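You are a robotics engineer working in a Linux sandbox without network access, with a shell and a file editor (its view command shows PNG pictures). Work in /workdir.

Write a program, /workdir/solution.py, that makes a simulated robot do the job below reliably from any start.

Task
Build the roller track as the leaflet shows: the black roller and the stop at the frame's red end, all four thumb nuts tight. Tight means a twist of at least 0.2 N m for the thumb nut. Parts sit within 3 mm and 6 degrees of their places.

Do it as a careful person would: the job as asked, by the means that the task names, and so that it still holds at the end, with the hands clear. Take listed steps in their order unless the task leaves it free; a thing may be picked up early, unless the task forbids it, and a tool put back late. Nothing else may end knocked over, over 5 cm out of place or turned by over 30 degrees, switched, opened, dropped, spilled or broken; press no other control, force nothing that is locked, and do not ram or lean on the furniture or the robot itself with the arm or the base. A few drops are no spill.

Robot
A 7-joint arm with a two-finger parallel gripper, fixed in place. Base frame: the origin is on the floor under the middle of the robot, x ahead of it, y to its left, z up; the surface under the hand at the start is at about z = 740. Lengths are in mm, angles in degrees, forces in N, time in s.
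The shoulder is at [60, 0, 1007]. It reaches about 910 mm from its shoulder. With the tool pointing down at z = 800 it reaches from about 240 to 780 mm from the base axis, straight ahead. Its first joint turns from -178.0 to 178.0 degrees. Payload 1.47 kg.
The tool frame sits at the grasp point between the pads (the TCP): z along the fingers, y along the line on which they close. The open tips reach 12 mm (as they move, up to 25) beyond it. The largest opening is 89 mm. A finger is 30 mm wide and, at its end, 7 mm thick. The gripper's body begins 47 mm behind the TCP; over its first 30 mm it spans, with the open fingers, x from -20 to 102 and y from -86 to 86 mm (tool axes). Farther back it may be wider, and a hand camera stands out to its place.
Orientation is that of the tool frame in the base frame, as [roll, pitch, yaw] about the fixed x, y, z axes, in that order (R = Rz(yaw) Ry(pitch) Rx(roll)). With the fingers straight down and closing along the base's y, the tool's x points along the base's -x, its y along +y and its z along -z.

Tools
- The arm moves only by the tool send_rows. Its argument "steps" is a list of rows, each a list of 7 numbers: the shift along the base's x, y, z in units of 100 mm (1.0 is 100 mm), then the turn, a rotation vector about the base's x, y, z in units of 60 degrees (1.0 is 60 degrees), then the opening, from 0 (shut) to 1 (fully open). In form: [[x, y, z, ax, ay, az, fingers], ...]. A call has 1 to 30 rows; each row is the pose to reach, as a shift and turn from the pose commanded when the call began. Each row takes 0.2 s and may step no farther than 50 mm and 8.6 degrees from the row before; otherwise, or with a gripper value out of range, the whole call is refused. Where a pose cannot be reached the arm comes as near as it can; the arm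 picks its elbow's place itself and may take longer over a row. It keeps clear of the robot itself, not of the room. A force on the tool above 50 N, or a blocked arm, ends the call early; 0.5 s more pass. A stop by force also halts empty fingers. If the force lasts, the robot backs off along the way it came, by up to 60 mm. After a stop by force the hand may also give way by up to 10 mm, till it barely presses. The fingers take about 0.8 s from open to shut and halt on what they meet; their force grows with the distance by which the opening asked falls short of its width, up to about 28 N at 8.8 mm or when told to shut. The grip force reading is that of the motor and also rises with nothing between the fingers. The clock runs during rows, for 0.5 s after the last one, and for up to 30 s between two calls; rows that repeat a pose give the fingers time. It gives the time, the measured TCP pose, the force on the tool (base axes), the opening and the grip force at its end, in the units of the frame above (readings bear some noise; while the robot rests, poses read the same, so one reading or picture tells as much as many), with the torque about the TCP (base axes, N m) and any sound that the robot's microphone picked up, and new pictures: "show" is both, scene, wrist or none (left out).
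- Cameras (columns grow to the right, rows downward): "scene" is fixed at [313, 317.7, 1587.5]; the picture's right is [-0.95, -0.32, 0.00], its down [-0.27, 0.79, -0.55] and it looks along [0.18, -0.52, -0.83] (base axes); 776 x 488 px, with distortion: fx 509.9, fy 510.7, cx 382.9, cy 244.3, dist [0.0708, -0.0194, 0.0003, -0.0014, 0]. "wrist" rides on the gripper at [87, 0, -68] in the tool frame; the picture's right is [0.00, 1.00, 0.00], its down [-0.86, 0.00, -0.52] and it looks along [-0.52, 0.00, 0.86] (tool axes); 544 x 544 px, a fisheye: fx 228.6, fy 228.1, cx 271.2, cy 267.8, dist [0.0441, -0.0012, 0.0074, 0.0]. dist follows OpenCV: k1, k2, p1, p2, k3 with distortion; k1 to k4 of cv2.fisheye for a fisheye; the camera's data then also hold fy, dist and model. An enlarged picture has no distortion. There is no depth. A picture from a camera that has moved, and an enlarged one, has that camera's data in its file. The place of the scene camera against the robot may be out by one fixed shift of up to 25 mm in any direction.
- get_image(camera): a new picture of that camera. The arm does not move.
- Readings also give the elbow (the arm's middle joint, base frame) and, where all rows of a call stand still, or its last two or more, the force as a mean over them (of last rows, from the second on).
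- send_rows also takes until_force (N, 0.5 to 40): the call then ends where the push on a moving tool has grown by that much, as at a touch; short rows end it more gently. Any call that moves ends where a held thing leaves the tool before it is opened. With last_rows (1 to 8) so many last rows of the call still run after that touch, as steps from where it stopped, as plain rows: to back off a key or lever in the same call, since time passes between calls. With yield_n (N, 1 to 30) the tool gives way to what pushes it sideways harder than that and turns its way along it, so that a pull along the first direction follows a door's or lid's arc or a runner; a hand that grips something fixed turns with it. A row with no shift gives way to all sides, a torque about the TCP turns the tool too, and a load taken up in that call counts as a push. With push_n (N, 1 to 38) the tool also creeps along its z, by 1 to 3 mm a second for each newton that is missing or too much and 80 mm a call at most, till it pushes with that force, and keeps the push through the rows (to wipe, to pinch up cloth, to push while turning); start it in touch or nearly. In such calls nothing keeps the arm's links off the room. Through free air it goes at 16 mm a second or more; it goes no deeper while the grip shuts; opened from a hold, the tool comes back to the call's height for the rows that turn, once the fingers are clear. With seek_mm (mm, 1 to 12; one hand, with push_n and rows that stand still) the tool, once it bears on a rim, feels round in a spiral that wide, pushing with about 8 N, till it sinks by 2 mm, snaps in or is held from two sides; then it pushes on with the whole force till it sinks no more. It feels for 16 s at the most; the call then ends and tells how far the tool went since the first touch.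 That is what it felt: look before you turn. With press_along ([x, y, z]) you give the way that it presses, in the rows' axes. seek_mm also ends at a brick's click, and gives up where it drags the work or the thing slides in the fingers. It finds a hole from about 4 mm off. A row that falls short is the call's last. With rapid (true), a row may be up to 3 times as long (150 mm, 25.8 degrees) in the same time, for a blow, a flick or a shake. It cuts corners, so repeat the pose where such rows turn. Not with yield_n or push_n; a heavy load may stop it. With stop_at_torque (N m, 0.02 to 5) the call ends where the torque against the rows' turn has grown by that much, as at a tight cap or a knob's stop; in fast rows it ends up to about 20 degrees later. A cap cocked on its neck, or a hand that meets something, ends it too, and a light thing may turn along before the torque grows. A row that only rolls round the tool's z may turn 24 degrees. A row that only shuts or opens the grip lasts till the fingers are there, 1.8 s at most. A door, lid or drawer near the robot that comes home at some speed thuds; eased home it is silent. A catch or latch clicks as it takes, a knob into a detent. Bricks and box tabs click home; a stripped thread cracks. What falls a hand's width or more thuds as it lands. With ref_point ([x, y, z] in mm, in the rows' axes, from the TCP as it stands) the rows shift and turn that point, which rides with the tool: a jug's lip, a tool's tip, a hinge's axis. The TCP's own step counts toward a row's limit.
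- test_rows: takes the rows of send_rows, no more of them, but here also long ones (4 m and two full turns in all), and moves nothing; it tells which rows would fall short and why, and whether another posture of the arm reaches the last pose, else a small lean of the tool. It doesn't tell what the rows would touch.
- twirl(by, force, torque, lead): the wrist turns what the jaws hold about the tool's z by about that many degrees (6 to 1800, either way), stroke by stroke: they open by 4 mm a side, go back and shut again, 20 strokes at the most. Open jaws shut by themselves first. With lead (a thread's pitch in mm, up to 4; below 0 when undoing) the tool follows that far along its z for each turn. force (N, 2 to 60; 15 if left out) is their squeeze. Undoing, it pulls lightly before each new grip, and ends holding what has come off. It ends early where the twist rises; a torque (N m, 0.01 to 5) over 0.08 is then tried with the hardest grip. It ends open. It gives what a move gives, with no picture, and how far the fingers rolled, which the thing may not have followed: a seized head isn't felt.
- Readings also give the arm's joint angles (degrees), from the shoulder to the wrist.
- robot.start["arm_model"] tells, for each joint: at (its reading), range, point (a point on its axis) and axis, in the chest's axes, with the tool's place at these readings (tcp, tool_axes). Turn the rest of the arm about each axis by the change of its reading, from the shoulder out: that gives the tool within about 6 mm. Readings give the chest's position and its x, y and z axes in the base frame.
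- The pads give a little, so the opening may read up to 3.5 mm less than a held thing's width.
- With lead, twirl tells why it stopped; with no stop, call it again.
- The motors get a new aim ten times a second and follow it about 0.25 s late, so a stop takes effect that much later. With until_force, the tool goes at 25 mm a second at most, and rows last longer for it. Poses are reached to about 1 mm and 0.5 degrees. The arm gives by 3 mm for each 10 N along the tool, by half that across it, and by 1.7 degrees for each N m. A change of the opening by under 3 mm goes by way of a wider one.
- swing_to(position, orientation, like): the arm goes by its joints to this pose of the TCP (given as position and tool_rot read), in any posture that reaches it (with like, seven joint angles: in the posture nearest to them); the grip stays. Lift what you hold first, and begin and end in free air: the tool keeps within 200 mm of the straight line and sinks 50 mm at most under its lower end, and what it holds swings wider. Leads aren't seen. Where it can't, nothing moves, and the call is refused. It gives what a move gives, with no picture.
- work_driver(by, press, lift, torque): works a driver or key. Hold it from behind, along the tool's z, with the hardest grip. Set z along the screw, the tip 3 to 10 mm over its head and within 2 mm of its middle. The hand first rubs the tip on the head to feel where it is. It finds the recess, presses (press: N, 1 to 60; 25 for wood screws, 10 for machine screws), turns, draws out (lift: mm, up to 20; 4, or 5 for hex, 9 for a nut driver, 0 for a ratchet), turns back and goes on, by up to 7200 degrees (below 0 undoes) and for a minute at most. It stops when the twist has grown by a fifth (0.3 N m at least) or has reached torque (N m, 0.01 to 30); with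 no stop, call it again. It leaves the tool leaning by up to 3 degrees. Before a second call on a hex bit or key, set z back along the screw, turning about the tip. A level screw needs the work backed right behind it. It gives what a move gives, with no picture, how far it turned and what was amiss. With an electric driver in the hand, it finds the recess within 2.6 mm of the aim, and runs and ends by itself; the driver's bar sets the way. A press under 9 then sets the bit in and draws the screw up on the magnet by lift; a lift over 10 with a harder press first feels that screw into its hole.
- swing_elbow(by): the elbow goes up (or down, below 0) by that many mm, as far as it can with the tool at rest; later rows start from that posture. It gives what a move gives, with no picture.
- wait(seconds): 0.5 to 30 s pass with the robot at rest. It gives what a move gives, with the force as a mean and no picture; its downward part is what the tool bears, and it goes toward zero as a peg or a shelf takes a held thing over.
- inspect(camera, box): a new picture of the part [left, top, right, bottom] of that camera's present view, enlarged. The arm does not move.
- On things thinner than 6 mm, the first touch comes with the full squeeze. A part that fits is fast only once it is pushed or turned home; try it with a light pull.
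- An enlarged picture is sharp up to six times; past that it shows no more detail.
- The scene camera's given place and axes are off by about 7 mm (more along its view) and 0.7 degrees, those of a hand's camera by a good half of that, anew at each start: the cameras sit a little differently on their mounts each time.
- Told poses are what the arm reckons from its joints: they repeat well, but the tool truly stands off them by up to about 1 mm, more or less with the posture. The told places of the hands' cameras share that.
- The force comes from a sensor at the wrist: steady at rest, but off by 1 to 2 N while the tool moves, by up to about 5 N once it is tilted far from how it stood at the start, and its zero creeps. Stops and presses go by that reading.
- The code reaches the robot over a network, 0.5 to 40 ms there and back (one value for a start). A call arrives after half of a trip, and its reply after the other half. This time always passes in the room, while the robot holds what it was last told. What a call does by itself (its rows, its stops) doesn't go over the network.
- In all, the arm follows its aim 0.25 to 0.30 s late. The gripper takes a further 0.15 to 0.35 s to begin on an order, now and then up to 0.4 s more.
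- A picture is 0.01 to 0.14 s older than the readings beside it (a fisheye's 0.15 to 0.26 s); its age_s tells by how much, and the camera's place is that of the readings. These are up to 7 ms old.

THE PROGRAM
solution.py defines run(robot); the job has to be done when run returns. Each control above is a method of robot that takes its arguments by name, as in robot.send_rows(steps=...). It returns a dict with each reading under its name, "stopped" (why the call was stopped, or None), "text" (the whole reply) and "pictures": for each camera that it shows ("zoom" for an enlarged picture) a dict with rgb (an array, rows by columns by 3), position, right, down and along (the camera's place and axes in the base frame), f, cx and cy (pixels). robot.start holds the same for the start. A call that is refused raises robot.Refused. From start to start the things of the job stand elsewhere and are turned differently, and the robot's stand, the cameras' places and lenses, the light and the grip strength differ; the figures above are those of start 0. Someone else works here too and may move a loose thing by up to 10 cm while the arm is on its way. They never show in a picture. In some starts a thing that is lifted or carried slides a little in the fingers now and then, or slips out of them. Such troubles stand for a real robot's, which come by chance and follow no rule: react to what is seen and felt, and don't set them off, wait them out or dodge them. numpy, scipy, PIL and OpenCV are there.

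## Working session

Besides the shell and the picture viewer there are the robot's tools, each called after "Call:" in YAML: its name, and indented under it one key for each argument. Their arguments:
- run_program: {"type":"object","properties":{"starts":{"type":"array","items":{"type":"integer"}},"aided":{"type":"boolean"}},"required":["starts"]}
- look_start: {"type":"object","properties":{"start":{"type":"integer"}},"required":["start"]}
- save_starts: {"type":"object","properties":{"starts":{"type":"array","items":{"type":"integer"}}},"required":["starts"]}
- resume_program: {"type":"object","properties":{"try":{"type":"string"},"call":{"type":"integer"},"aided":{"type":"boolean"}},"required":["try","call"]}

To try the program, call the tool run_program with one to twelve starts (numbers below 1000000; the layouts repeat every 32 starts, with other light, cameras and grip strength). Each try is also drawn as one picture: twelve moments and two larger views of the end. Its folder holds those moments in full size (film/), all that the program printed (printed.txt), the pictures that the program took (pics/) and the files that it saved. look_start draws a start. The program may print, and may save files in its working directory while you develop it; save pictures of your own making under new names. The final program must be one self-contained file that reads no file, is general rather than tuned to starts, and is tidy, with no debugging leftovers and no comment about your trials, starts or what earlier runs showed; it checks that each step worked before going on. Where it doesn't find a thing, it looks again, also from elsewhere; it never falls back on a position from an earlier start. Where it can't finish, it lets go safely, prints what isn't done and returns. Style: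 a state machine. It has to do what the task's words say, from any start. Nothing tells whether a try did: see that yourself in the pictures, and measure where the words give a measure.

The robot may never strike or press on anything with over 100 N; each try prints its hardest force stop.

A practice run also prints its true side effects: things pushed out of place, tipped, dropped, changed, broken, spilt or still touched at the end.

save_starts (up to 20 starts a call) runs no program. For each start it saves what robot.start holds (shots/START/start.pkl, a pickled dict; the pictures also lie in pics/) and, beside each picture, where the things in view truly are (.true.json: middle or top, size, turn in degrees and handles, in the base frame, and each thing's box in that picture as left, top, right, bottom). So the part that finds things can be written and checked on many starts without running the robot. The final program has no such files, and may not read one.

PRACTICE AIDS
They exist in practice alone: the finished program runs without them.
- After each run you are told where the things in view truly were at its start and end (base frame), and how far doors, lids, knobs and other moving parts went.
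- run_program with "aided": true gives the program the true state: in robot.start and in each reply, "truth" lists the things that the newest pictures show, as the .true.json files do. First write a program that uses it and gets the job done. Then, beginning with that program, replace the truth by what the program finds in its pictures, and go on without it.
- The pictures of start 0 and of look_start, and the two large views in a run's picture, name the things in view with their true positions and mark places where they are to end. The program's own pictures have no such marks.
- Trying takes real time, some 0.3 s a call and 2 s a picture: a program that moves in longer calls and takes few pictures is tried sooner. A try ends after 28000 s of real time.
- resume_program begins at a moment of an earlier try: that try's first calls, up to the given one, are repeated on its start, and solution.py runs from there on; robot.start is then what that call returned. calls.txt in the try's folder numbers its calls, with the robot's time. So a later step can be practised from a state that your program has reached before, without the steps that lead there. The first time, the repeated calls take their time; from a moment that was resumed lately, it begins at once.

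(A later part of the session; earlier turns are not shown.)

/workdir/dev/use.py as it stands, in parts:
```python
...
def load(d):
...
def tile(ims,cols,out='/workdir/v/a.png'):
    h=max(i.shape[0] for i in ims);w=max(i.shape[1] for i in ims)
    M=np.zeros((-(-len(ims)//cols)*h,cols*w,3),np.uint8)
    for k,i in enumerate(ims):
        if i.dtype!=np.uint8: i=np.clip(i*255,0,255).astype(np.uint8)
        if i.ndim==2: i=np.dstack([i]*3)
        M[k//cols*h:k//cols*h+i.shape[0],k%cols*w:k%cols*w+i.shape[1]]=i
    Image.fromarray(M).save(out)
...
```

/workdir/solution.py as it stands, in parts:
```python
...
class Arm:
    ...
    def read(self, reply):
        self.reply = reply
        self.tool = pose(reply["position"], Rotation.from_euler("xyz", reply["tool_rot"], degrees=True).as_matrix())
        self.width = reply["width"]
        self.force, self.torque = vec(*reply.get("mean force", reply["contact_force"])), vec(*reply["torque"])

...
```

```bash
cd /workdir; cat src/c_vision.py src/e_arm.py
```

```text
# --------------------------------------------------------------------------------------
# Pictures: colours, and fitting a shape's edges to what a camera saw.
# --------------------------------------------------------------------------------------
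TABLE_COLOUR = vec(0.40, 0.55, 0.45)


def ramp(values, low, high):
    return np.clip((values - low) / (high - low), 0, 1).astype(np.float32)


def table_colour(rgb):
    """The colour of the green table top in a picture, or None where little of it shows."""
    pixels = rgb[::3, ::3].reshape(-1, 3).astype(float) + 1
    pixels = pixels[(pixels.min(1) > 25) & (pixels.max(1) < 245)]
    tint = np.log(pixels[:, [0, 2]] / pixels[:, [1]])
    green = (tint.sum(1) < -0.25) & (tint[:, 0] < 0.0) & (tint[:, 1] < 0.12) & (tint[:, 1] > -0.65)
    if green.sum() < 600:
        return None
    centre = np.median(tint[green], 0)
    for _ in range(3):
        green = np.linalg.norm(tint - centre, axis=1) < 0.1
        if green.sum() < 300:
            return None
        centre = np.median(tint[green], 0)
    return np.exp(vec(centre[0], 0, centre[1])) * np.percentile(pixels[green, 1], 70)


class View:
    """A picture with its camera. Colours are scaled so that the table has its usual colour."""

    def __init__(self, picture, table, mount=None, tool=None, width=0.0):
        self.picture, self.tool, self.width = picture, tool, width
        axes = np.column_stack([picture["right"], picture["down"], picture["along"]])
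        self.told = pose(picture["position"], Rotation.from_matrix(axes).as_matrix())
        self.set_mount(np.zeros(6) if mount is None else mount)
        self.rgb = (picture["rgb"] * (TABLE_COLOUR / table)).astype(np.float32)
        self.scores = {}

    def set_mount(self, mount):
        self.camera = self.told @ screw(mount)

    def project(self, points, camera=None):
        pic = self.picture
        x, y, z = np.moveaxis(apply(inverse(self.camera if camera is None else camera), points), -1, 0)
        k = pic.get("dist")
        if pic.get("model") == "fisheye":
            off = np.hypot(x, y) + 1e-9
            angle = np.minimum(np.arctan2(off, z), 1.6)
            scale = angle * np.polyval([k[3], k[2], k[1], k[0], 1], angle ** 2) / off
            u, v = x * scale, y * scale
        else:
            u, v = x / np.maximum(z, 1), y / np.maximum(z, 1)
            if k is not None:
                square = np.minimum(u * u + v * v, 1.5)
                scale = np.polyval([k[4], k[1], k[0], 1], square)
                u, v = (u * scale + 2 * k[2] * u * v + k[3] * (square + 2 * u * u),
                        v * scale + 2 * k[3] * u * v + k[2] * (square + 2 * v * v))
        return np.stack([pic["f"] * u + pic["cx"], pic.get("fy", pic["f"]) * v + pic["cy"]], -1)

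    def inside(self, pixels, margin=4):
        rows, columns = self.rgb.shape[:2]
        u, v = np.moveaxis(pixels, -1, 0)
        fine = (u > margin) & (u < columns - 1 - margin) & (v > margin) & (v < rows - 1 - margin)
        if self.picture.get("model") == "fisheye":
            fine &= np.hypot(u - self.picture["cx"], v - self.picture["cy"]) < columns / 2 - 3 - margin
        return fine

    def hand(self):
        return [] if self.tool is None else [(hand_shape(self.width), self.tool)]

    def score(self, colour):
        """How much each pixel looks like a colour, from 0 to 1."""
        if colour not in self.scores:
            smooth = cv2.GaussianBlur(self.rgb, (0, 0), 0.6)
            r, g, b = np.moveaxis(np.log(smooth + 0.03), -1, 0)
            light = smooth.mean(-1)
            green = ramp(g - r, 0.08, 0.2) * ramp(g - b, 0.0, 0.1)
            self.scores[colour] = {
                NOTHING: lambda: green,
                BLUE: lambda: ramp(b - np.maximum(r, g), 0.0, 0.2) * ramp(b - r, 0.1, 0.35),
                RED: lambda: ramp(r - g, 0.35, 0.8),
                YELLOW: lambda: ramp(g - b, 0.45, 0.95) * ramp(r - g, 0.7, 0.45) * ramp(r - g, -0.1, 0.05),
                BRASS: lambda: ramp(g - b, 0.3, 0.6) * ramp(r - g, -0.2, -0.05),
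                WOOD: lambda: ramp(r - g, 0.03, 0.18) * ramp(g - b, 0.08, 0.25) * ramp(g - b, 1.0, 0.7),
                STEEL: lambda: ramp(np.abs(r - b), 0.45, 0.1) * ramp(light, 0.15, 0.35) * (1 - green),
                BLACK: lambda: ramp(light, 0.42, 0.24) * ramp(np.hypot(r - g, g - b), 0.33, 0.15),
            }[colour]()
        return self.scores[colour]

    def sample(self, image, pixels):
        grid = pixels.astype(np.float32)
        return cv2.remap(image, grid[..., 0], grid[..., 1], cv2.INTER_LINEAR, borderMode=cv2.BORDER_REPLICATE)


def cast(things, eye, targets):
    """Depth and colour of what is seen first from the eye toward each target."""
    rays = unit(targets - eye)
    depth, colour = np.full(len(rays), np.inf), np.full(len(rays), NOTHING)
    for shape, where in things:
        near, own = shape.cast(apply(inverse(where), eye), rays @ where[:3, :3])
        colour = np.where(near < depth, own, colour)
        depth = np.minimum(near, depth)
    return depth, colour


def visible_edges(view, shape, where, others=()):
    """Edge points of a shape (in its own frame) at which its colour ends, their normals in the picture, colours."""
    eye = place_of(view.camera)
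    points, tangents, corners, fillets, colours = shape.edges(apply(inverse(where), eye))
    keep = view.inside(view.project(apply(where, points)), 6)
    points, tangents, corners, fillets, colours = (a[keep] for a in (points, tangents, corners, fillets, colours))
    world, along = apply(where, points), tangents @ where[:3, :3].T
    distance = np.linalg.norm(world - eye, axis=1)
    across = np.cross(along, unit(world - eye))
    steep = np.linalg.norm(across, axis=1) > 0.25
    across = unit(across)
    pixel = (distance / 230)[:, None]
    things = [(shape, where), *others, *view.hand()]
    probes = np.concatenate([world + across * pixel * k for k in (-2.5, -0.3, 0.3, 2.5)])
    depth, seen = (a.reshape(4, -1) for a in cast(things, eye, probes))
    own = seen == colours
    outward = (own[0] & own[1] & ~own[2] & ~own[3]).astype(int) - (own[3] & own[2] & ~own[1] & ~own[0])
    keep = steep & (outward != 0) & (depth[1:3].min(0) > distance - 5) & (seen != HAND).all(0)
    across = across * outward[:, None]
    local = across @ where[:3, :3]
    rounded = (local * corners).sum(1) > 0.9
    points = points + (fillets * rounded)[:, None] * (local - corners)
    world = apply(where, points)
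    here = view.project(world)
    normals = unit(view.project(world + along * 0.1) - here)[:, ::-1] * (1, -1)
    normals *= np.sign((normals * (view.project(world + across * 0.1) - here)).sum(1))[:, None]
    return points[keep], normals[keep], colours[keep]


def find_edges(view, pixels, normals, colours, reach):
    """Searches along each normal for where its colour ends; gives the offsets, NaN where none is seen."""
    offsets = np.arange(-reach - 3, reach + 3.1, 0.5)
    lines = pixels[:, None] + offsets[:, None] * normals[:, None]
    profile = np.zeros(lines.shape[:2], np.float32)
    for colour in np.unique(colours):
        profile[colours == colour] = view.sample(view.score(colour), lines[colours == colour])
    kernel = vec(1, 1, 1, 1, 0.5, 0, -0.5, -1, -1, -1, -1)[None] / 4.5
    drop = cv2.filter2D(profile, -1, kernel, borderType=cv2.BORDER_REPLICATE)
    best = np.argmax(drop * (np.abs(offsets) <= reach) * (1 - 0.3 * np.abs(offsets) / reach), 1)
    strength, found = drop[np.arange(len(best)), best], offsets[best]
    near = np.arange(-2.5, 2.6, 0.5)
    for _ in range(2):
        rgb = view.sample(view.rgb, pixels[:, None] + (found[:, None] + near)[..., None] * normals[:, None])
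        contrast = rgb[:, :2].mean(1) - rgb[:, -2:].mean(1)
        slope = np.maximum(((rgb[:, :-1] - rgb[:, 1:]) * contrast[:, None]).sum(-1), 0) ** 2 + 1e-12
        found = found + (slope * (near[:-1] + 0.25)).sum(1) / slope.sum(1)
    return np.where(strength > 0.25, found, np.nan)


def solve(residuals, start, spread, tolerance):
    """Robust least squares near a start value, with a weak pull toward zero of the given spread."""
    value, pull = np.array(start, float), np.diag(0.25 / np.asarray(spread, float) ** 2)
    base = residuals(value)
    slopes = np.column_stack([(residuals(value + step) - base) / 0.01 for step in 0.01 * np.eye(len(value))])
    change = np.zeros(len(value))
    for limit in tolerance * vec(4, 2, 1, 1, 1, 1):
        weighted = slopes.T / (1 + ((base + slopes @ change) / limit) ** 2) ** 2
        change = -np.linalg.solve(weighted @ slopes + pull, weighted @ base + pull @ value)
    return value + change


def match(view, shape, where, others, reach):
    """Pairs the shape's visible edge points with edges of the picture."""
    points, normals, colours = visible_edges(view, shape, where, others)
    if not len(points):
        return points, normals, np.zeros((0, 2)), np.zeros(0)
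    pixels = view.project(apply(where, points))
    offsets = find_edges(view, pixels, normals, colours, reach)
    found = np.isfinite(offsets)
    return points[found], normals[found], (pixels + offsets[:, None] * normals)[found], offsets


def agreement(offsets):
    return float(np.mean(np.abs(offsets) < 1.2)) if len(offsets) >= 12 else 0.0


def on_table(size=30.0, angle=10.0):
    """How far a thing that lies flat may be from its guess: shifts and turns about its own axes."""
    return vec(size, size, 0.02, 0.005, 0.005, angle)


def fit(view, shape, guess, spread, others=(), reaches=(12, 6, 3, 2)):
    """The pose near a guess at which a shape's edges meet the picture's, and the share that agree."""
    value = np.zeros(6)
    for reach in reaches:
        points, normals, targets, offsets = match(view, shape, guess @ screw(value), others, reach)
        if len(points) < 10:
            return guess, 0.0

        def residuals(six):
            return ((view.project(apply(guess @ screw(six), points)) - targets) * normals).sum(1)

        value = solve(residuals, value, spread, max(0.8, reach / 3))
    where = guess @ screw(value)
    return where, agreement(match(view, shape, where, others, 3)[3])


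def calibrate(views, frame):
    """The hand camera's offset on its mount and the frame's pose, from several views of the frame."""
    value = np.zeros(9)
    for reach in (20, 12, 6, 3, 2, 2):
        for view in views:
            view.set_mount(value[:6])
        pairs = [match(view, FRAME, frame @ flat_pose(*value[6:8], 0, value[8]), (), reach) for view in views]

        def residuals(nine):
            where = frame @ flat_pose(*nine[6:8], 0, nine[8])
            return np.concatenate([
                ((view.project(apply(where, points), view.told @ screw(nine[:6])) - targets) * normals).sum(1)
                for view, (points, normals, targets, _) in zip(views, pairs)])

        value = solve(residuals, value, (4, 4, 6, 0.6, 0.6, 0.6, 20, 20, 5), max(0.8, reach / 3))
    for view in views:
        view.set_mount(value[:6])
    return value[:6], frame @ flat_pose(*value[6:8], 0, value[8]), agreement(np.concatenate([p[3] for p in pairs]))
# --------------------------------------------------------------------------------------
# The arm and its camera.
# --------------------------------------------------------------------------------------
FULL_OPENING = 89.0


class Setback(Exception):
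    """A step went otherwise than planned."""


class Arm:
    def __init__(self, robot):
        self.robot = robot
        self.read(robot.start)
        self.aim, self.opening = self.tool, self.width

    def read(self, reply):
        self.reply = reply
        self.tool = pose(reply["position"], Rotation.from_euler("xyz", reply["tool_rot"], degrees=True).as_matrix())
        self.width = reply["width"]
        self.force, self.torque = vec(*reply.get("mean force", reply["contact_force"])), vec(*reply["torque"])

    def send(self, poses, rest=0, **options):
        """Runs through the poses and rests for some rows; False where the robot ended the move early."""
        poses = list(poses) + [poses[-1]] * rest
        while poses:
            rows, last = [], np.zeros(3)
            for goal in poses[:30]:
                rotvec = rotvec_of(goal[:3, :3] @ self.aim[:3, :3].T)
                last = min(rotvec, rotvec - 360 * unit(rotvec), key=lambda v: norm(v - last))
                rows.append([*(goal[:3, 3] - self.aim[:3, 3]) / 100, *last / 60, self.opening / FULL_OPENING])
            self.read(self.robot.send_rows(steps=np.array(rows).tolist(), **options))
            self.aim, poses = goal, poses[30:]
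            distance, angle = gap(self.tool, self.aim)
            if self.reply["stopped"] or distance > 6 or angle > 3:
                self.aim = self.tool
                return False
        return True

    def line(self, goal, step=45.0, **options):
        return self.send(straight(self.aim, goal, step), **options)

    def grip(self, opening):
        self.opening = float(np.clip(opening, 0, FULL_OPENING))
        return self.send([self.aim])
```

```bash
cd /workdir; cat dev/use.py dev/layouts.py dev/exp.py dev/mont.py; cat dev/truth.py; cat /tmp/e1.py
```

```text
import glob,pickle,sys,time,os
from PIL import Image
for _f in sorted(glob.glob('/workdir/src/*.py')): exec(compile(open(_f).read(),_f,'exec'))
np.set_printoptions(precision=2,suppress=True,linewidth=200)
def load(d):
    L=pickle.load(open(f'/workdir/runs/{d}/log.pkl','rb'))
    T=None
    if isinstance(L,tuple): L,T=L
    V=[]; tc=None
    for l in L:
        c=table_colour(l[1]['rgb']); tc=c if c is not None else tc
        v=View(l[1],tc,None,pose(l[2],l[3]),l[5] if len(l)>5 else 89); v.tag=l[0]; v.truth=l[4]; V.append(v)
    return V,T
def draw(view,things,others=(),scale=2,im=None,crop=None):
    if im is None: im=cv2.resize(view.picture['rgb'],None,fx=scale,fy=scale,interpolation=cv2.INTER_CUBIC)
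    for shape,where in things:
        P,N,C=visible_edges(view,shape,where,others)
        if not len(P): continue
        px=view.project(apply(where,P)); o=find_edges(view,px,N,C,3)
        for p,x in zip(px,o):
            c=(0,255,0) if abs(x)<0.6 else (255,255,0) if abs(x)<1.2 else (255,0,0) if np.isfinite(x) else (255,0,255)
            cv2.circle(im,tuple(np.round(((p+.5)*scale-.5)*16).astype(int).tolist()),16,c,-1,cv2.LINE_AA,4)
    return im
def tile(ims,cols,out='/workdir/v/a.png'):
    h=max(i.shape[0] for i in ims);w=max(i.shape[1] for i in ims)
    M=np.zeros((-(-len(ims)//cols)*h,cols*w,3),np.uint8)
    for k,i in enumerate(ims):
        if i.dtype!=np.uint8: i=np.clip(i*255,0,255).astype(np.uint8)
        if i.ndim==2: i=np.dstack([i]*3)
        M[k//cols*h:k//cols*h+i.shape[0],k%cols*w:k%cols*w+i.shape[1]]=i
    Image.fromarray(M).save(out)
def rect(view,W,xr,yr,res=0.25,grid=10):
    xs=np.arange(xr[0],xr[1],res); ys=np.arange(yr[1],yr[0],-res)
    X,Y=np.meshgrid(xs,ys)
    uv=view.project(apply(W,np.dstack([X,Y,0*X]))).astype(np.float32)
    im=cv2.remap(view.picture['rgb'],uv[...,0],uv[...,1],cv2.INTER_CUBIC).copy()
    if grid:
        for x in np.arange(np.ceil(xr[0]/grid)*grid,xr[1],grid):
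            u=int(round((x-xr[0])/res)); im[::4,min(u,im.shape[1]-1)]=(255,0,255); cv2.putText(im,'%g'%x,(u+1,10),0,.35,(255,255,0))
        for y in np.arange(np.ceil(yr[0]/grid)*grid,yr[1],grid):
            v=int(round((yr[1]-y)/res)); im[min(v,im.shape[0]-1),::4]=(255,0,255); cv2.putText(im,'%g'%y,(1,v-1),0,.35,(255,255,0))
    return im
def tpose(t,z=740,dyaw=0): return flat_pose(*t['centre'][:2],z,t['yaw']+dyaw)
exec(open('/workdir/dev/use.py').read())
exec(open('/workdir/dev/truth.py').read())
def need(T):
    z=T[:3,2]; c=T[:3,3]-246.8*z-SHOULDER; a=c@z; return np.hypot(a,np.sqrt(c@c-a*a)-76)
def layout(n):
    T=truth(n); f=T['track frame'][0]
    F=flat_pose(*(vec(*f['centre'])-3*toward(f['yaw']))[:2],740,f['yaw'])
    br=T['brake roller'][0]; rc=np.mean([r['centre'] for r in T['steel roller']+[br]],0)
    return dict(F=F,rack=flat_pose(*rc[:2],740,br['yaw']),rails=[tpose(t) for t in T['guide rail']],stop=tpose(T['end stop'][0]),nuts=[vec(*t['centre']) for t in T['thumb nut']],leaf=T.get('roller track leaflet',[None])[0])
def rectp(W,a,b): return apply(W,[[-a,-b,0],[a,-b,0],[a,b,0],[-a,b,0]])[:,:2]
import pickle,os,time
np.set_printoptions(precision=2,suppress=True,linewidth=250)
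LOG=open('log.txt','w')
def P(*a): print(*a,file=LOG,flush=True)
START=int(os.getcwd().split('start')[-1]) if 'start' in os.getcwd() else -1
def say(a,tag):
    l=a.reply; P(tag,'t',l['time'],place_of(a.tool),np.array(tool_angles(a.tool)),'e',place_of(a.tool)-place_of(a.aim),rotvec_of(a.tool[:3,:3]@a.aim[:3,:3].T),'F',a.force,'T',a.torque,'w',a.width,l['grip_force'],'q',np.round(l['joint angles']),(l['stopped'] or '')[:70])
PICS=[]
def pic(a,tag):
    r=a.robot.get_image(camera='wrist'); PICS.append((tag,r['pictures']['wrist'],place_of(a.tool),a.tool[:3,:3],r.get('truth'),a.width)); return r
def scene(a,Pt,half=40):
    v=View(a.robot.start['pictures']['scene'],vec(255,255,255)) if 'scene' in a.robot.start['pictures'] else SC; u,w=v.project(Pt)
    r=a.robot.inspect(camera='scene',box=[int(max(0,u-half*1.6)),int(max(0,w-half)),int(min(776,u+half*1.6)),int(min(488,w+half))])
    P('   ',[(t['name'],t['centre'],t['yaw'],t['tilt']) for t in r.get('truth',[]) if norm(np.subtract(t['centre'],Pt))<120])
def save(): pickle.dump((PICS,{}),open('log.pkl','wb'))
def things(r,name): 
    L=[]
    for t in r['truth']:
        if t['name']==name and not any(norm(np.subtract(t['centre'],u['centre']))<3 for u in L): L.append(t)
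    return L
def home(a,az,r):
    a.line(pose((*a.aim[:2,3],1110),a.aim[:3,:3]))
    T=tool_pose(vec(60,0,1130)+toward(az)*r,az,25)
    a.read(a.robot.swing_to(position=place_of(T).tolist(),orientation=Rotation.from_matrix(T[:3,:3]).as_euler('xyz',degrees=True).tolist(),like=[az,0,0,100,0,100,0])); a.aim=T
import sys
from PIL import Image, ImageDraw
def mont(files,out,cols=3,size=None):
    ims=[Image.open(f).convert('RGB') for f in files]
    if size: ims=[i.resize((size,int(size*i.height/i.width)),Image.LANCZOS) for i in ims]
    w=max(i.width for i in ims);h=max(i.height for i in ims)
    M=Image.new('RGB',(cols*w,-(-len(ims)//cols)*h))
    for k,i in enumerate(ims):
        ImageDraw.Draw(i).text((3,3),files[k].split('/')[-1],fill=(255,0,255))
        M.paste(i,((k%cols)*w,(k//cols)*h))
    M.save(out)
if __name__=='__main__':
    a=sys.argv[1:]
    cols=3;size=None
    while a[0].startswith('-'):
        if a[0]=='-c': cols=int(a[1])
        if a[0]=='-s': size=int(a[1])
        a=a[2:]
    mont(a[1:],a[0],cols,size)
import json
def truth(s):
    T={}
    for c in ['scene','wrist']:
        for x in json.load(open(f'/workdir/shots/{s}/pics/000_{c}.true.json'))['things']: T[(x['name'],tuple(x['centre']))]=x
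    D={}
    for k,x in T.items(): D.setdefault(k[0],[]).append(x)
    return D
def run(robot):
    a=Arm(robot); a.opening=36; say(a,'start')
    global SC
    SC=View(robot.get_image(camera='scene')['pictures']['scene'],vec(255,255,255))
    stud=vec(395.6,-262.6,0)
    def at(yaw,tip,x=0,y=0): return tool_pose(stud+UP*(tip+24.8)+toward(yaw)*x+toward(yaw+90)*y,yaw)
    def back(y): a.grip(36); scene(a,stud+UP*815,20); a.line(at(tool_angles(a.aim)[0],815)); a.send(straight(a.aim,at(y,815),angle=20),rapid=True)
    def show(tag): P(tag,'yaw %.1f'%tool_angles(a.tool)[0],'z',a.tool[2,3],'F',a.force,'Tz',a.torque[2],'w',a.width,(a.reply['stopped'] or '')[:50])
    back(60)
    for rate in (8,24):
        a.line(at(60,813)); a.grip(0)
        a.send([at(60-k*rate,813) for k in range(1,int(144/rate)+1)],rapid=True); show('fast %d'%rate); back(60)
    # what the torque stop sees while moving
    for lim in (0.25,0.3,0.35,0.4):
        a.line(at(60,813)); a.grip(0)
        a.send([at(60-k*6,813) for k in range(1,16)],stop_at_torque=lim); show('stop at %.2f'%lim); back(60)
    # sideways push
    for x,y in ((0,2),(2,0)):
        a.line(at(60,813)); a.grip(0); a.line(at(60,813,x,y))
        for k in range(1,9): a.send([at(60-k*4,813,x,y)]); show('side %d %d'%(x,y))
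        back(60)
    # fingertips on top
    a.line(at(60,828)); a.grip(15); a.line(at(60,820),step=1,until_force=5); show('touch'); z=a.tool[2,3]-24.8
    for d in (7,12):
        a.line(at(tool_angles(a.aim)[0],z-d),step=2); y0=tool_angles(a.aim)[0]; show('pressed')
        for k in range(1,7): a.send([at(y0-k*5,z-d)]); show('top %d'%d)
        scene(a,stud+UP*815,20)
    a.line(at(0,840)); scene(a,stud+UP*815,20)
```

View /workdir/start0/pics/000_scene.png

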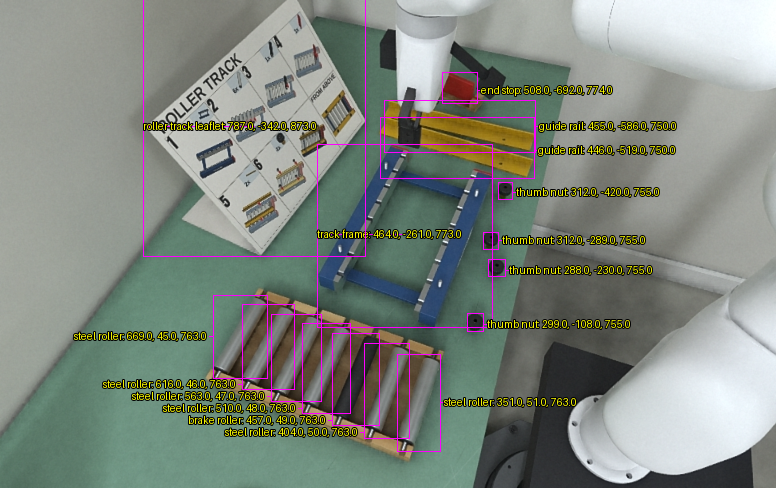

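```bash
cd /workdir; ls runs/008_start7 runs/008_start7/pics | head -100; ls runs/007_start11/pics; cat shots/0/pics/000_scene.true.json | head -c 3500; python3 - <<'E'
import pickle
s=pickle.load(open('shots/0/start.pkl','rb'))
print(s.keys()); print(s['text'][:1500])
for k,p in s['pictures'].items(): print(k,{a:b for a,b in p.items() if a!='rgb'})
E
```

```text
runs/008_start7:
calls.txt
film
film.png
log.pkl
log.txt
pics
printed.txt
solution.py

runs/008_start7/pics:
000_scene.json
000_scene.png
000_wrist.json
000_wrist.png
005_wrist.json
005_wrist.png
007_wrist.json
007_wrist.png
008_zoom.json
008_zoom.png
011_wrist.json
011_wrist.png
012_zoom.json
012_zoom.png
015_wrist.json
015_wrist.png
016_zoom.json
016_zoom.png
018_wrist.json
018_wrist.png
019_zoom.json
019_zoom.png
022_wrist.json
022_wrist.png
023_zoom.json
023_zoom.png
024_zoom.json
024_zoom.png
026_wrist.json
026_wrist.png
027_zoom.json
027_zoom.png
028_zoom.json
028_zoom.png
040_wrist.json
040_wrist.png
041_zoom.json
041_zoom.png
043_wrist.json
043_wrist.png
044_zoom.json
044_zoom.png
049_wrist.json
049_wrist.png
050_zoom.json
050_zoom.png
054_wrist.json
054_wrist.png
055_zoom.json
055_zoom.png
060_wrist.json
060_wrist.png
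061_zoom.json
061_zoom.png
064_wrist.json
064_wrist.png
065_zoom.json
065_zoom.png
067_wrist.json
067_wrist.png
068_zoom.json
068_zoom.png
073_wrist.json
073_wrist.png
074_zoom.json
074_zoom.png
077_wrist.json
077_wrist.png
078_zoom.json
078_zoom.png
083_wrist.json
083_wrist.png
084_zoom.json
084_zoom.png
088_wrist.json
088_wrist.png
089_zoom.json
089_zoom.png
091_wrist.json
091_wrist.png
092_zoom.json
092_zoom.png
097_wrist.json
097_wrist.png
098_zoom.json
098_zoom.png
102_wrist.json
102_wrist.png
103_zoom.json
000_scene.json
000_scene.png
000_wrist.json
000_wrist.png
004_wrist.json
004_wrist.png
007_wrist.json
007_wrist.png
009_wrist.json
009_wrist.png
012_wrist.json
012_wrist.png
026_wrist.json
026_wrist.png
028_wrist.json
028_wrist.png
032_wrist.json
032_wrist.png
034_wrist.json
034_wrist.png
038_wrist.json
038_wrist.png
040_wrist.json
040_wrist.png
042_wrist.json
042_wrist.png
{"time_s": 0.0, "things": [{"name": "track frame", "centre": [464.0, -261.0, 773.0], "size": [350.0, 222.0, 66.0], "yaw": -93.0, "tilt": 0, "foot_top_z": [740.0, 806.0], "box": [317, 144, 492, 327]}, {"name": "steel roller", "centre": [351.0, 51.0, 763.0], "size": [28.0, 159.0, 28.0], "yaw": -1.0, "tilt": 15, "foot_top_z": [746.0, 780.0], "box": [397, 354, 440, 451]}, {"name": "steel roller", "centre": [404.0, 50.0, 763.0], "size": [28.0, 159.0, 28.0], "yaw": -1.0, "tilt": 15, "foot_top_z": [746.0, 780.0], "box": [364, 343, 409, 438]}, {"name": "steel roller", "centre": [510.0, 48.0, 763.0], "size": [28.0, 159.0, 28.0], "yaw": -1.0, "tilt": 15, "foot_top_z": [746.0, 780.0], "box": [302, 323, 350, 413]}, {"name": "steel roller", "centre": [563.0, 47.0, 763.0], "size": [28.0, 159.0, 28.0], "yaw": -1.0, "tilt": 15, "foot_top_z": [746.0, 780.0], "box": [271, 314, 321, 401]}, {"name": "steel roller",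 "centre": [616.0, 46.0, 763.0], "size": [28.0, 159.0, 28.0], "yaw": -1.0, "tilt": 15, "foot_top_z": [746.0, 780.0], "box": [242, 304, 294, 389]}, {"name": "steel roller", "centre": [669.0, 45.0, 763.0], "size": [28.0, 159.0, 28.0], "yaw": -1.0, "tilt": 15, "foot_top_z": [746.0, 780.0], "box": [213, 295, 267, 378]}, {"name": "brake roller", "centre": [457.0, 49.0, 763.0], "size": [28.0, 159.0, 28.0], "yaw": -1.0, "tilt": 15, "foot_top_z": [746.0, 780.0], "box": [332, 333, 379, 425]}, {"name": "end stop", "centre": [508.0, -692.0, 774.0], "size": [12.0, 159.0, 54.0], "yaw": -105.0, "tilt": 0, "foot_top_z": [747.0, 801.0], "box": [442, 72, 477, 103]}, {"name": "guide rail", "centre": [446.0, -519.0, 750.0], "size": [344.0, 38.0, 20.0], "yaw": -4.0, "tilt": 0, "foot_top_z": [740.0, 760.0], "box": [380, 117, 534, 178]}, {"name": "guide rail", "centre": [455.0, -586.0, 750.0], "size": [344.0, 38.0, 20.0], "yaw": 0.0, "tilt": 0, "foot_top_z": [740.0, 760.0], "box": [384, 100, 535, 152]}, {"name": "thumb nut", "centre": [299.0, -108.0, 755.0], "size": [27.0, 27.0, 30.0], "yaw": 50.0, "tilt": 0, "foot_top_z": [740.0, 770.0], "box": [467, 313, 483, 331]}, {"name": "thumb nut", "centre": [312.0, -289.0, 755.0], "size": [27.0, 27.0, 30.0], "yaw": -1.0, "tilt": 0, "foot_top_z": [740.0, 770.0], "box": [483, 232, 498, 249]}, {"name": "thumb nut", "centre": [288.0, -230.0, 755.0], "size": [27.0, 27.0, 30.0], "yaw": 151.0, "tilt": 0, "foot_top_z": [740.0, 770.0], "box": [488, 259, 505, 276]}, {"name": "thumb nut", "centre": [312.0, -420.0, 755.0], "size": [27.0, 27.0, 30.0], "yaw": -88.0, "tilt": 0, "foot_top_z": [740.0, 770.0], "box": [498, 182, 512, 199]}, {"name": "roller track leaflet", "centre": [787.0, -342.0, 873.0], "size": [420.0, 193.0, 265.0], "yaw": -98.0, "tilt": 0, "foot_top_z":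 [740.0, 1005.0], "box": [143, -4, 365, 256]}]}dict_keys(['stopped', 'text', 'time', 'position', 'tool_rot', 'contact_force', 'torque', 'width', 'grip_force', 'joint angles', 'elbow', 'chest position', 'chest axes', 'pictures', 'arm_model'])
time: 0.0
position: [459.7, -254.2, 1053.4]
tool_rot: [180.0, 0.0, -180.0]
contact_force: [0.0, 0.0, 0.0]
torque: [0.0, 0.0, 0.0]
width: 88.9
grip_force: 0.0
joint angles: [-31.3, -1.1, -1.1, 104.0, 0.0, 77.2, 147.5]
elbow: [99.1, -25.0, 1301.1]
chest position: [-0.0, -0.1, 1007.0]
chest axes: [[1.0, 0.0004, 0.0], [-0.0004, 1.0, 0.0], [0.0, 0.0, 1.0]]
scene {'position': array([ 313. ,  317.7, 1587.5]), 'right': array([-0.947 , -0.3213,  0.    ]), 'down': array([-0.2677,  0.789 , -0.553 ]), 'along': array([ 0.1777, -0.5237, -0.8332]), 'f': 509.9, 'cx': 382.9, 'cy': 244.3, 'fy': 510.7, 'dist': array([ 0.0708, -0.0194,  0.0003, -0.0014,  0.    ]), 'model': 'radial', 'age_s': 0.037}
wrist {'position': array([ 372.9, -254.6, 1121.3]), 'right': array([-1.e-04,  1.e+00,  5.e-04]), 'down': array([ 8.569e-01, -2.000e-04,  5.154e-01]), 'along': array([ 5.154e-01,  5.000e-04, -8.569e-01]), 'f': 228.6, 'cx': 271.2, 'cy': 267.8, 'fy': 228.1, 'dist': array([ 0.0441, -0.0012,  0.0074,  0.    ]), 'model': 'fisheye', 'age_s': 0.234}
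```

```bash
cd /workdir; cat > /tmp/a.py <<'E'
exec(open('/workdir/dev/use.py').read())
for d in ['008_start7','008_start15','007_start11','007_start13','007_start20','007_start23','009_start3']:
    V,T=load(d)
    print(d,[(i,v.tag,v.rgb.shape[0]) for i,v in enumerate(V)])
V,T=load('007_start11')
tile([v.picture['rgb'] for v in V[:12]],4)
E
python3 /tmp/a.py; cat runs/008_start7/solution.py | sed -n '/^def run/,$p'
```

```text
008_start7 [(0, 'survey', 544), (1, 'cal', 544), (2, 'cal', 544), (3, 'cal', 544), (4, 'cal', 544), (5, 'cal', 544), (6, 'cal', 544), (7, 'cal', 544), (8, 'cal', 544), (9, 'frame', 544), (10, 'frame', 544), (11, 'frame', 544), (12, 'frame', 544), (13, 'frame', 544), (14, 'frame', 544), (15, 'rack', 544), (16, 'rack', 544), (17, 'rack', 544), (18, 'rack', 544), (19, 'held', 544), (20, 'held', 544), (21, 'hover', 544), (22, 'hover', 544), (23, 'placed', 544), (24, 'rack', 544), (25, 'rack', 544), (26, 'rack', 544), (27, 'rack', 544), (28, 'held', 544), (29, 'held', 544), (30, 'hover', 544), (31, 'hover', 544), (32, 'placed', 544), (33, 'stop', 544), (34, 'stop', 544), (35, 'stop', 544), (36, 'stop', 544), (37, 'held', 544), (38, 'held', 544), (39, 'hover', 544), (40, 'hover', 544), (41, 'placed', 544), (42, 'rail', 544), (43, 'rail', 544), (44, 'rail', 544), (45, 'rail', 544), (46, 'rail', 544), (47, 'rail', 544), (48, 'rail', 544), (49, 'held', 544), (50, 'hover', 544), (51, 'hover', 544), (52, 'placed', 544), (53, 'nut', 544), (54, 'nut', 544), (55, 'nut', 544), (56, 'nut', 544), (57, 'nut', 544), (58, 'nut', 544), (59, 'held', 544), (60, 'held', 544), (61, 'hover', 544), (62, 'hover', 544), (63, 'done', 544)]
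008_start15 [(0, 'survey', 544), (1, 'cal', 544), (2, 'cal', 544), (3, 'cal', 544), (4, 'cal', 544), (5, 'cal', 544), (6, 'cal', 544), (7, 'cal', 544), (8, 'cal', 544), (9, 'frame', 544), (10, 'frame', 544), (11, 'frame', 544), (12, 'frame', 544), (13, 'frame', 544), (14, 'frame', 544), (15, 'rack', 544), (16, 'rack', 544), (17, 'rack', 544), (18, 'rack', 544), (19, 'held', 544), (20, 'held', 544), (21, 'hover', 544), (22, 'hover', 544), (23, 'placed', 544), (24, 'rack', 544), (25, 'rack', 544), (26, 'rack', 544), (27, 'rack', 544), (28, 'held', 544), (29, 'held', 544), (30, 'hover', 544), (31, 'hover', 544), (32, 'placed', 544), (33, 'stop', 544), (34, 'stop', 544), (35, 'stop', 544), (36, 'stop', 544), (37, 'held', 544), (38, 'held', 544), (39, 'hover', 544), (40, 'hover', 544), (41, 'placed', 544), (42, 'rail', 544), (43, 'rail', 544), (44, 'rail', 544), (45, 'rail', 544), (46, 'rail', 544), (47, 'rail', 544), (48, 'rail', 544), (49, 'held', 544), (50, 'hover', 544), (51, 'hover', 544), (52, 'placed', 544), (53, 'nut', 544), (54, 'nut', 544), (55, 'nut', 544), (56, 'nut', 544), (57, 'nut', 544), (58, 'nut', 544), (59, 'held', 544), (60, 'held', 544), (61, 'hover', 544), (62, 'hover', 544), (63, 'done', 544)]
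007_start11 [(0, 'survey', 544), (1, 'cal', 544), (2, 'cal', 544), (3, 'cal', 544), (4, 'rack', 544), (5, 'rack near', 544), (6, 'nuts', 544), (7, 'nut', 544), (8, 'stop', 544), (9, 'rail', 544), (10, 'rail', 544)]
007_start13 [(0, 'survey', 544), (1, 'cal', 544), (2, 'cal', 544), (3, 'cal', 544), (4, 'rack', 544), (5, 'rack near', 544), (6, 'nuts', 544), (7, 'nut', 544), (8, 'stop', 544), (9, 'rail', 544), (10, 'rail', 544)]
007_start20 [(0, 'survey', 544), (1, 'cal', 544), (2, 'cal', 544), (3, 'cal', 544), (4, 'rack', 544), (5, 'rack near', 544), (6, 'nuts', 544), (7, 'nut', 544), (8, 'stop', 544), (9, 'rail', 544), (10, 'rail', 544)]
007_start23 [(0, 'survey', 544), (1, 'cal', 544), (2, 'cal', 544), (3, 'cal', 544), (4, 'rack', 544), (5, 'rack near', 544), (6, 'nuts', 544), (7, 'nut', 544), (8, 'stop', 544), (9, 'rail', 544), (10, 'rail', 544)]
009_start3 [(0, 'stop', 544), (1, 'stop', 544), (2, 'grip', 544), (3, 'held', 544), (4, 'hover', 544), (5, 'rail', 544), (6, 'rail', 544), (7, 'grip', 544), (8, 'held', 544), (9, 'held', 544)]
def run(robot):
    b=Bot(robot); b.say('start')
    def P(*a): print(*a,file=LOG,flush=True)
    f=b.T['track frame'][0]; c=np.array([*f['centre'][:2],0.]); a=az(c)
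    ex,ey=ax(f['yaw']); out=ey if ey@(c-S)>0 else -ey; yo=heading(out)
    b.line([*b.p[:2],1110])
    b.swing(np.array([60,0,1130.])+ax(a)[0]*(np.hypot(c[0]-60,c[1])-90),down(a,25),[a,0,0,100,0,100,0]); b.line(hold=1); b.pic('survey')
    tc=table_colour(b.wr['rgb']); V=[]; m=np.zeros(6)
    def look(tag): 
        b.pic(tag); return View(b.wr,tc,m,pose(b.p,b.R),b.last['width'])
    for yaw,off,z,t in ((yo,out*10,920,0),(yo+80,ax(yo+80)[0]*60-out*30,900,0),(yo-80,ax(yo-80)[0]*60-out*30,900,0),(yo,out*20,900,30)):
        b.go(c+off+[0,0,z],down(yaw,t),hold=2); V.append(look('cal')); b.zoom(c+[0,0,790],140,'cal')
    m,F,q=calibrate(V,flat_pose(*(c-ex*3)[:2],740,f['yaw'])); P('cal',m,place_of(F),yaw_of(F),q)
    W=lambda x,y,z: apply(F,[x,y,z]); so=np.sign(out@ey); fy=yaw_of(F); yo=fy+90*so
    b.go(W(130,so*10,120),down(yo),hold=2); look('frame'); b.zoom(W(130,so*96,50),60,'frame'); b.zoom(W(130,-so*80,40),40,'frame')
    b.go(W(-130,so*10,120),down(yo),hold=2); look('frame'); b.zoom(W(-130,so*96,50),60,'frame'); b.zoom(W(-130,-so*80,40),40,'frame')
    b.go(W(0,-so*96,100),down(yo),op=0,hold=3); b.line(W(0,-so*96,79)); b.line(W(0,-so*96,65),step=1,until_force=3); b.say('touch frame')
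    b.line(W(0,-so*96,100)); b.line(W(0,0,100)); b.line(W(0,0,29)); b.line(W(0,0,15),step=1,until_force=3); b.say('touch table'); b.line(W(0,0,150),op=0.45)
    def scene(Pt,half=40):
        p=robot.start['pictures']['scene']; u,v=project0(p,Pt)[0]
        r=robot.inspect(camera='scene',box=[int(u-half*1.6),int(v-half),int(u+half*1.6),int(v+half)]); P([(t['name'],t['centre'],t['yaw'],t['tilt']) for t in r['truth'] if np.linalg.norm(np.subtract(t['centre'],Pt))<120])
    # rollers
    for k,ro in ((0,b.T['steel roller'][2]),(6,b.T['brake roller'][0])):
        rc=np.array([*ro['centre'][:2],0.]); y=min((ro['yaw']+90,ro['yaw']-90),key=lambda y:abs(wrap(y-az(rc))))
        b.go(rc+[0,0,900],down(y),op=0.45,hold=2); look('rack'); b.zoom(rc+[0,0,760],130,'rack')
        b.line(rc+[0,0,820],hold=2); look('rack'); b.zoom(rc+ax(y)[0]*70+[0,0,760],70,'rack')
        b.line(rc+[0,0,778]); b.line(op=0,hold=1); b.say('grip'); b.line(rc+[0,0,860],hold=2); look('held'); b.zoom(b.p+ax(y)[0]*70-[0,0,15],60,'held')
        x=SLOT_X[k]
        b.go(W(x,0,120),down(yo)); b.line(W(x,0,86),hold=2); look('hover'); b.zoom(b.p+out*70-[0,0,15],70,'hover')
        b.line(W(x,0,48),step=2,until_force=5); b.say('inserted'); b.line(op=0.38,hold=3); b.say('open'); b.line(W(x,0,120),hold=2); look('placed'); scene(W(x,0,50))
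    # stop
    st=b.T['end stop'][0]; sc=np.array([*st['centre'][:2],0.]); y=min((st['yaw']+90,st['yaw']-90),key=lambda y:abs(wrap(y-az(sc))))
    b.go(W(0,0,170),down(yo)); b.go(sc+[0,0,880]-ax(az(sc))[0]*70,down(az(sc),20),hold=2); look('stop'); b.zoom(sc+[0,0,775],120,'stop')
    b.go(sc+[0,0,860],down(y,15),hold=2); look('stop'); b.zoom(sc+[0,0,775]+ax(y)[0]*60,70,'stop')
    b.line(sc+[0,0,803]); b.line(op=0,hold=1); b.say('grip'); b.line(sc+[0,0,900]-ax(az(sc))[0]*0,hold=2); look('held'); b.zoom(b.p+ax(y)[0]*70-[0,0,15],80,'held')
    b.go(W(154,0,160),down(yo,15)); b.line(W(154,0,116),hold=2); look('hover'); b.zoom(b.p+out*70-[0,0,25],80,'hover')
    b.line(W(154,0,76),step=2,until_force=5); b.say('inserted'); b.line(op=0.25,hold=3); b.line(W(154,0,160),hold=2); look('placed'); scene(W(154,0,50))
    # rail
    g=min(b.T['guide rail'],key=lambda g:radius(vec(*g['centre']))); gc=np.array([*g['centre'][:2],0.]); y=g['yaw']; gx,gy=ax(y)
    b.go(gc+[0,0,900],down(y),op=0.25,hold=2); look('rail'); b.zoom(gc+[0,0,745]+gx*100,100,'rail')
    b.go(gc+[0,0,850]+gx*100+gy*40,down(y+50),hold=2); look('rail'); b.zoom(gc+[0,0,745]+gx*130,80,'rail')
    b.go(gc+[0,0,820]+gx*150,down(y),hold=2); look('rail'); b.zoom(gc+[0,0,745]+gx*150,60,'rail')
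    b.go(gc+[0,0,820]-gy*17,down(y),hold=2); look('rail')
    b.line(gc+[0,0,771]-gy*17); b.line(op=0,hold=1); b.say('grip'); b.line(b.cp+[0,0,120],hold=2); look('held')
    r=robot.wait(seconds=1); P(r['mean force'],r['torque'])
    # lip on the tool's +y side; near beam: lip must point outward
    yr=yo+90
    b.go(W(0,-so*75,160),down(yr)); b.line(W(0,-so*75,108),hold=2); look('hover'); b.zoom(b.p+ax(yr)[0]*110-[0,0,30],80,'hover')
    b.line(W(0,-so*75,75),step=2,until_force=5); b.say('inserted'); b.line(op=0.15,hold=3); b.line(W(0,-so*75,160),hold=2); look('placed'); scene(W(0,-so*75,50),60)
    # nut
    n=b.T['thumb nut'][0]; nc=np.array([*n['centre'][:2],0.])
    b.go(nc+[0,0,900],down(yo),op=0.5); b.line(nc+[0,0,830],hold=2); look('nut'); b.zoom(nc+[0,0,755],40,'nut')
    b.line(nc+[0,0,800]-out*70,hold=2); look('nut'); b.zoom(nc+[0,0,755],50,'nut')
    b.line(nc+[0,0,800]); b.line(nc+[0,0,777],hold=2); look('nut');  b.zoom(nc+[0,0,755],45,'nut'); b.line(op=0,hold=1); b.say('grip'); b.line(b.cp+[0,0,120],hold=2); look('held'); b.zoom(b.p-[0,0,20],45,'held'); scene(b.p,25)
    sx=-110
    b.go(W(sx,-so*96,140),down(yo)); b.line(W(sx,-so*96,111),hold=2); look('hover'); b.zoom(b.p-[0,0,35],45,'hover')
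    b.line(W(sx,-so*96,85),step=1,until_force=4); b.say('on stud'); scene(b.p,25)
    for i in range(3):
        b.last=robot.twirl(by=720,force=15,torque=0.3,lead=1.0); b.cp,b.cR=b.p,b.R; P(b.last['text']); P(b.last.keys()); scene(b.p,25)
    b.line(b.cp+[0,0,60],hold=2); look('done')
    b.save()
```

View /workdir/v/a.png

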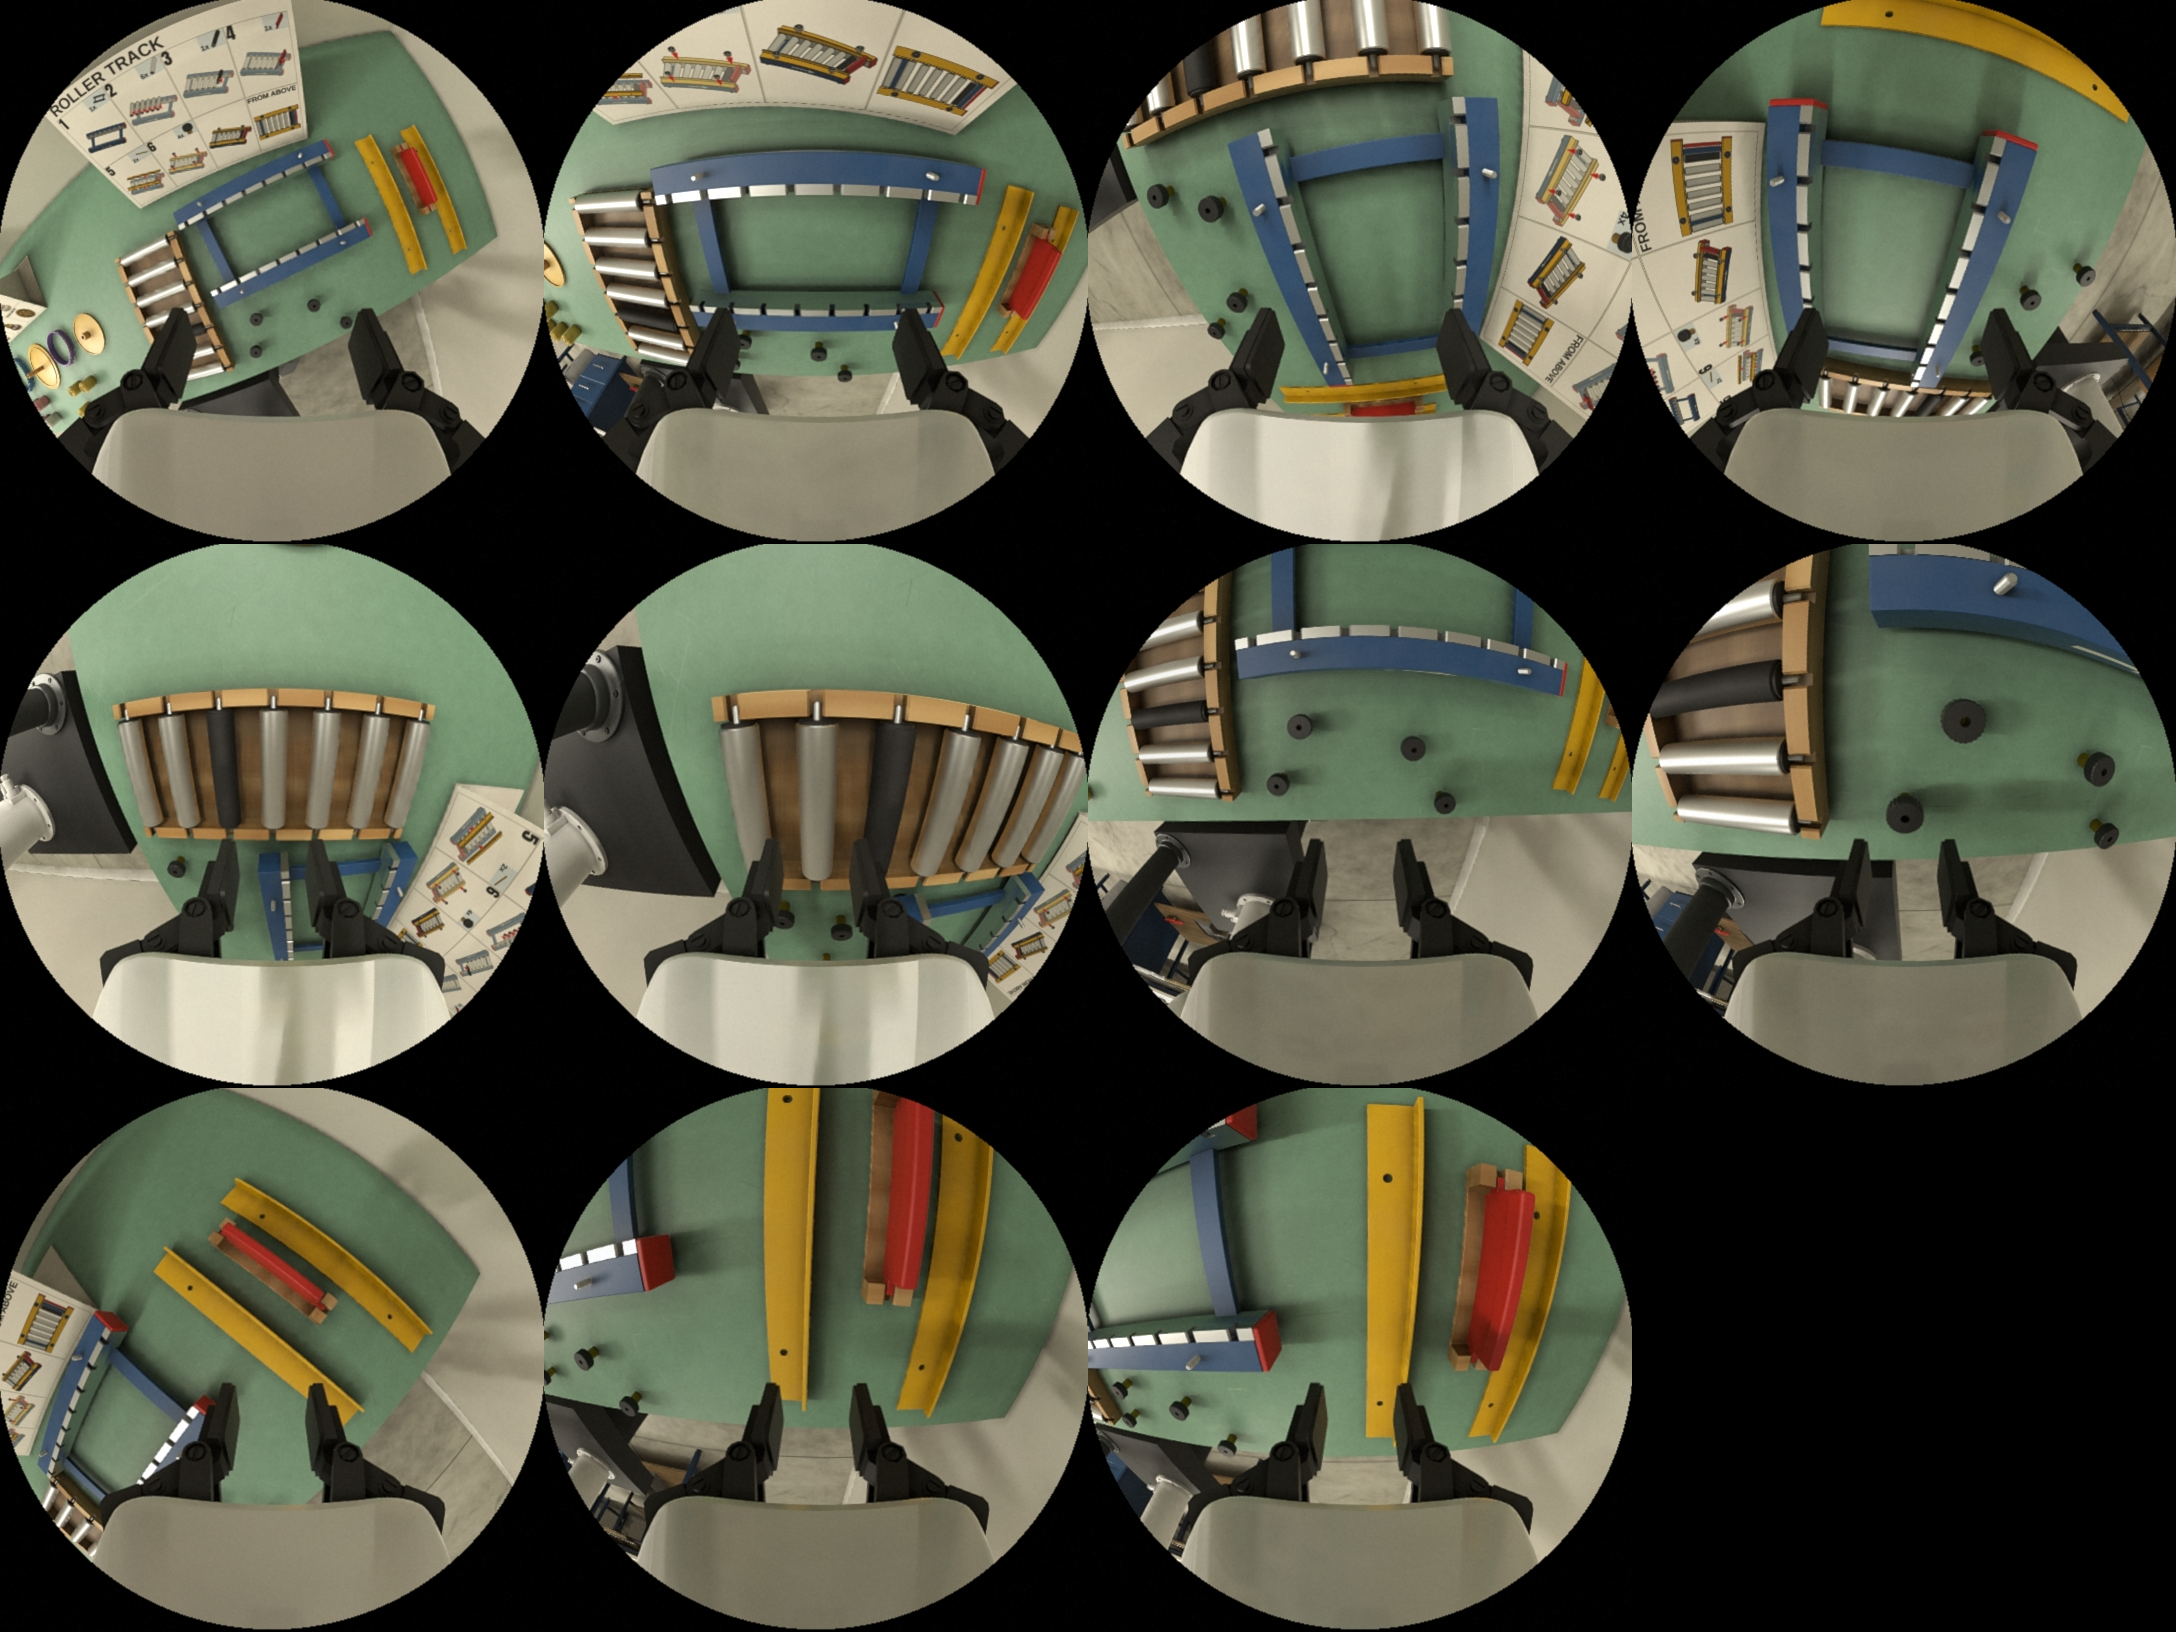

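```bash
cd /workdir; cat > /tmp/a.py <<'E'
exec(open('/workdir/dev/use.py').read())
V,T=load('008_start7')
def lab(i):
    im=V[i].picture['rgb'].copy(); cv2.putText(im,'%d %s'%(i,V[i].tag),(3,14),0,.5,(255,0,255)); return im
tile([lab(i) for i in [15,17,18,19,20,21,22,23,28,30,31,32]],4,'/workdir/v/a.png')
tile([lab(i) for i in [33,34,35,36,37,38,39,40,41,43,45,47]],4,'/workdir/v/b.png')
tile([lab(i) for i in [48,49,50,51,52,53,54,56,59,60,61,62]],4,'/workdir/v/c.png')
E
python3 /tmp/a.py
```

```text
(no output)
```

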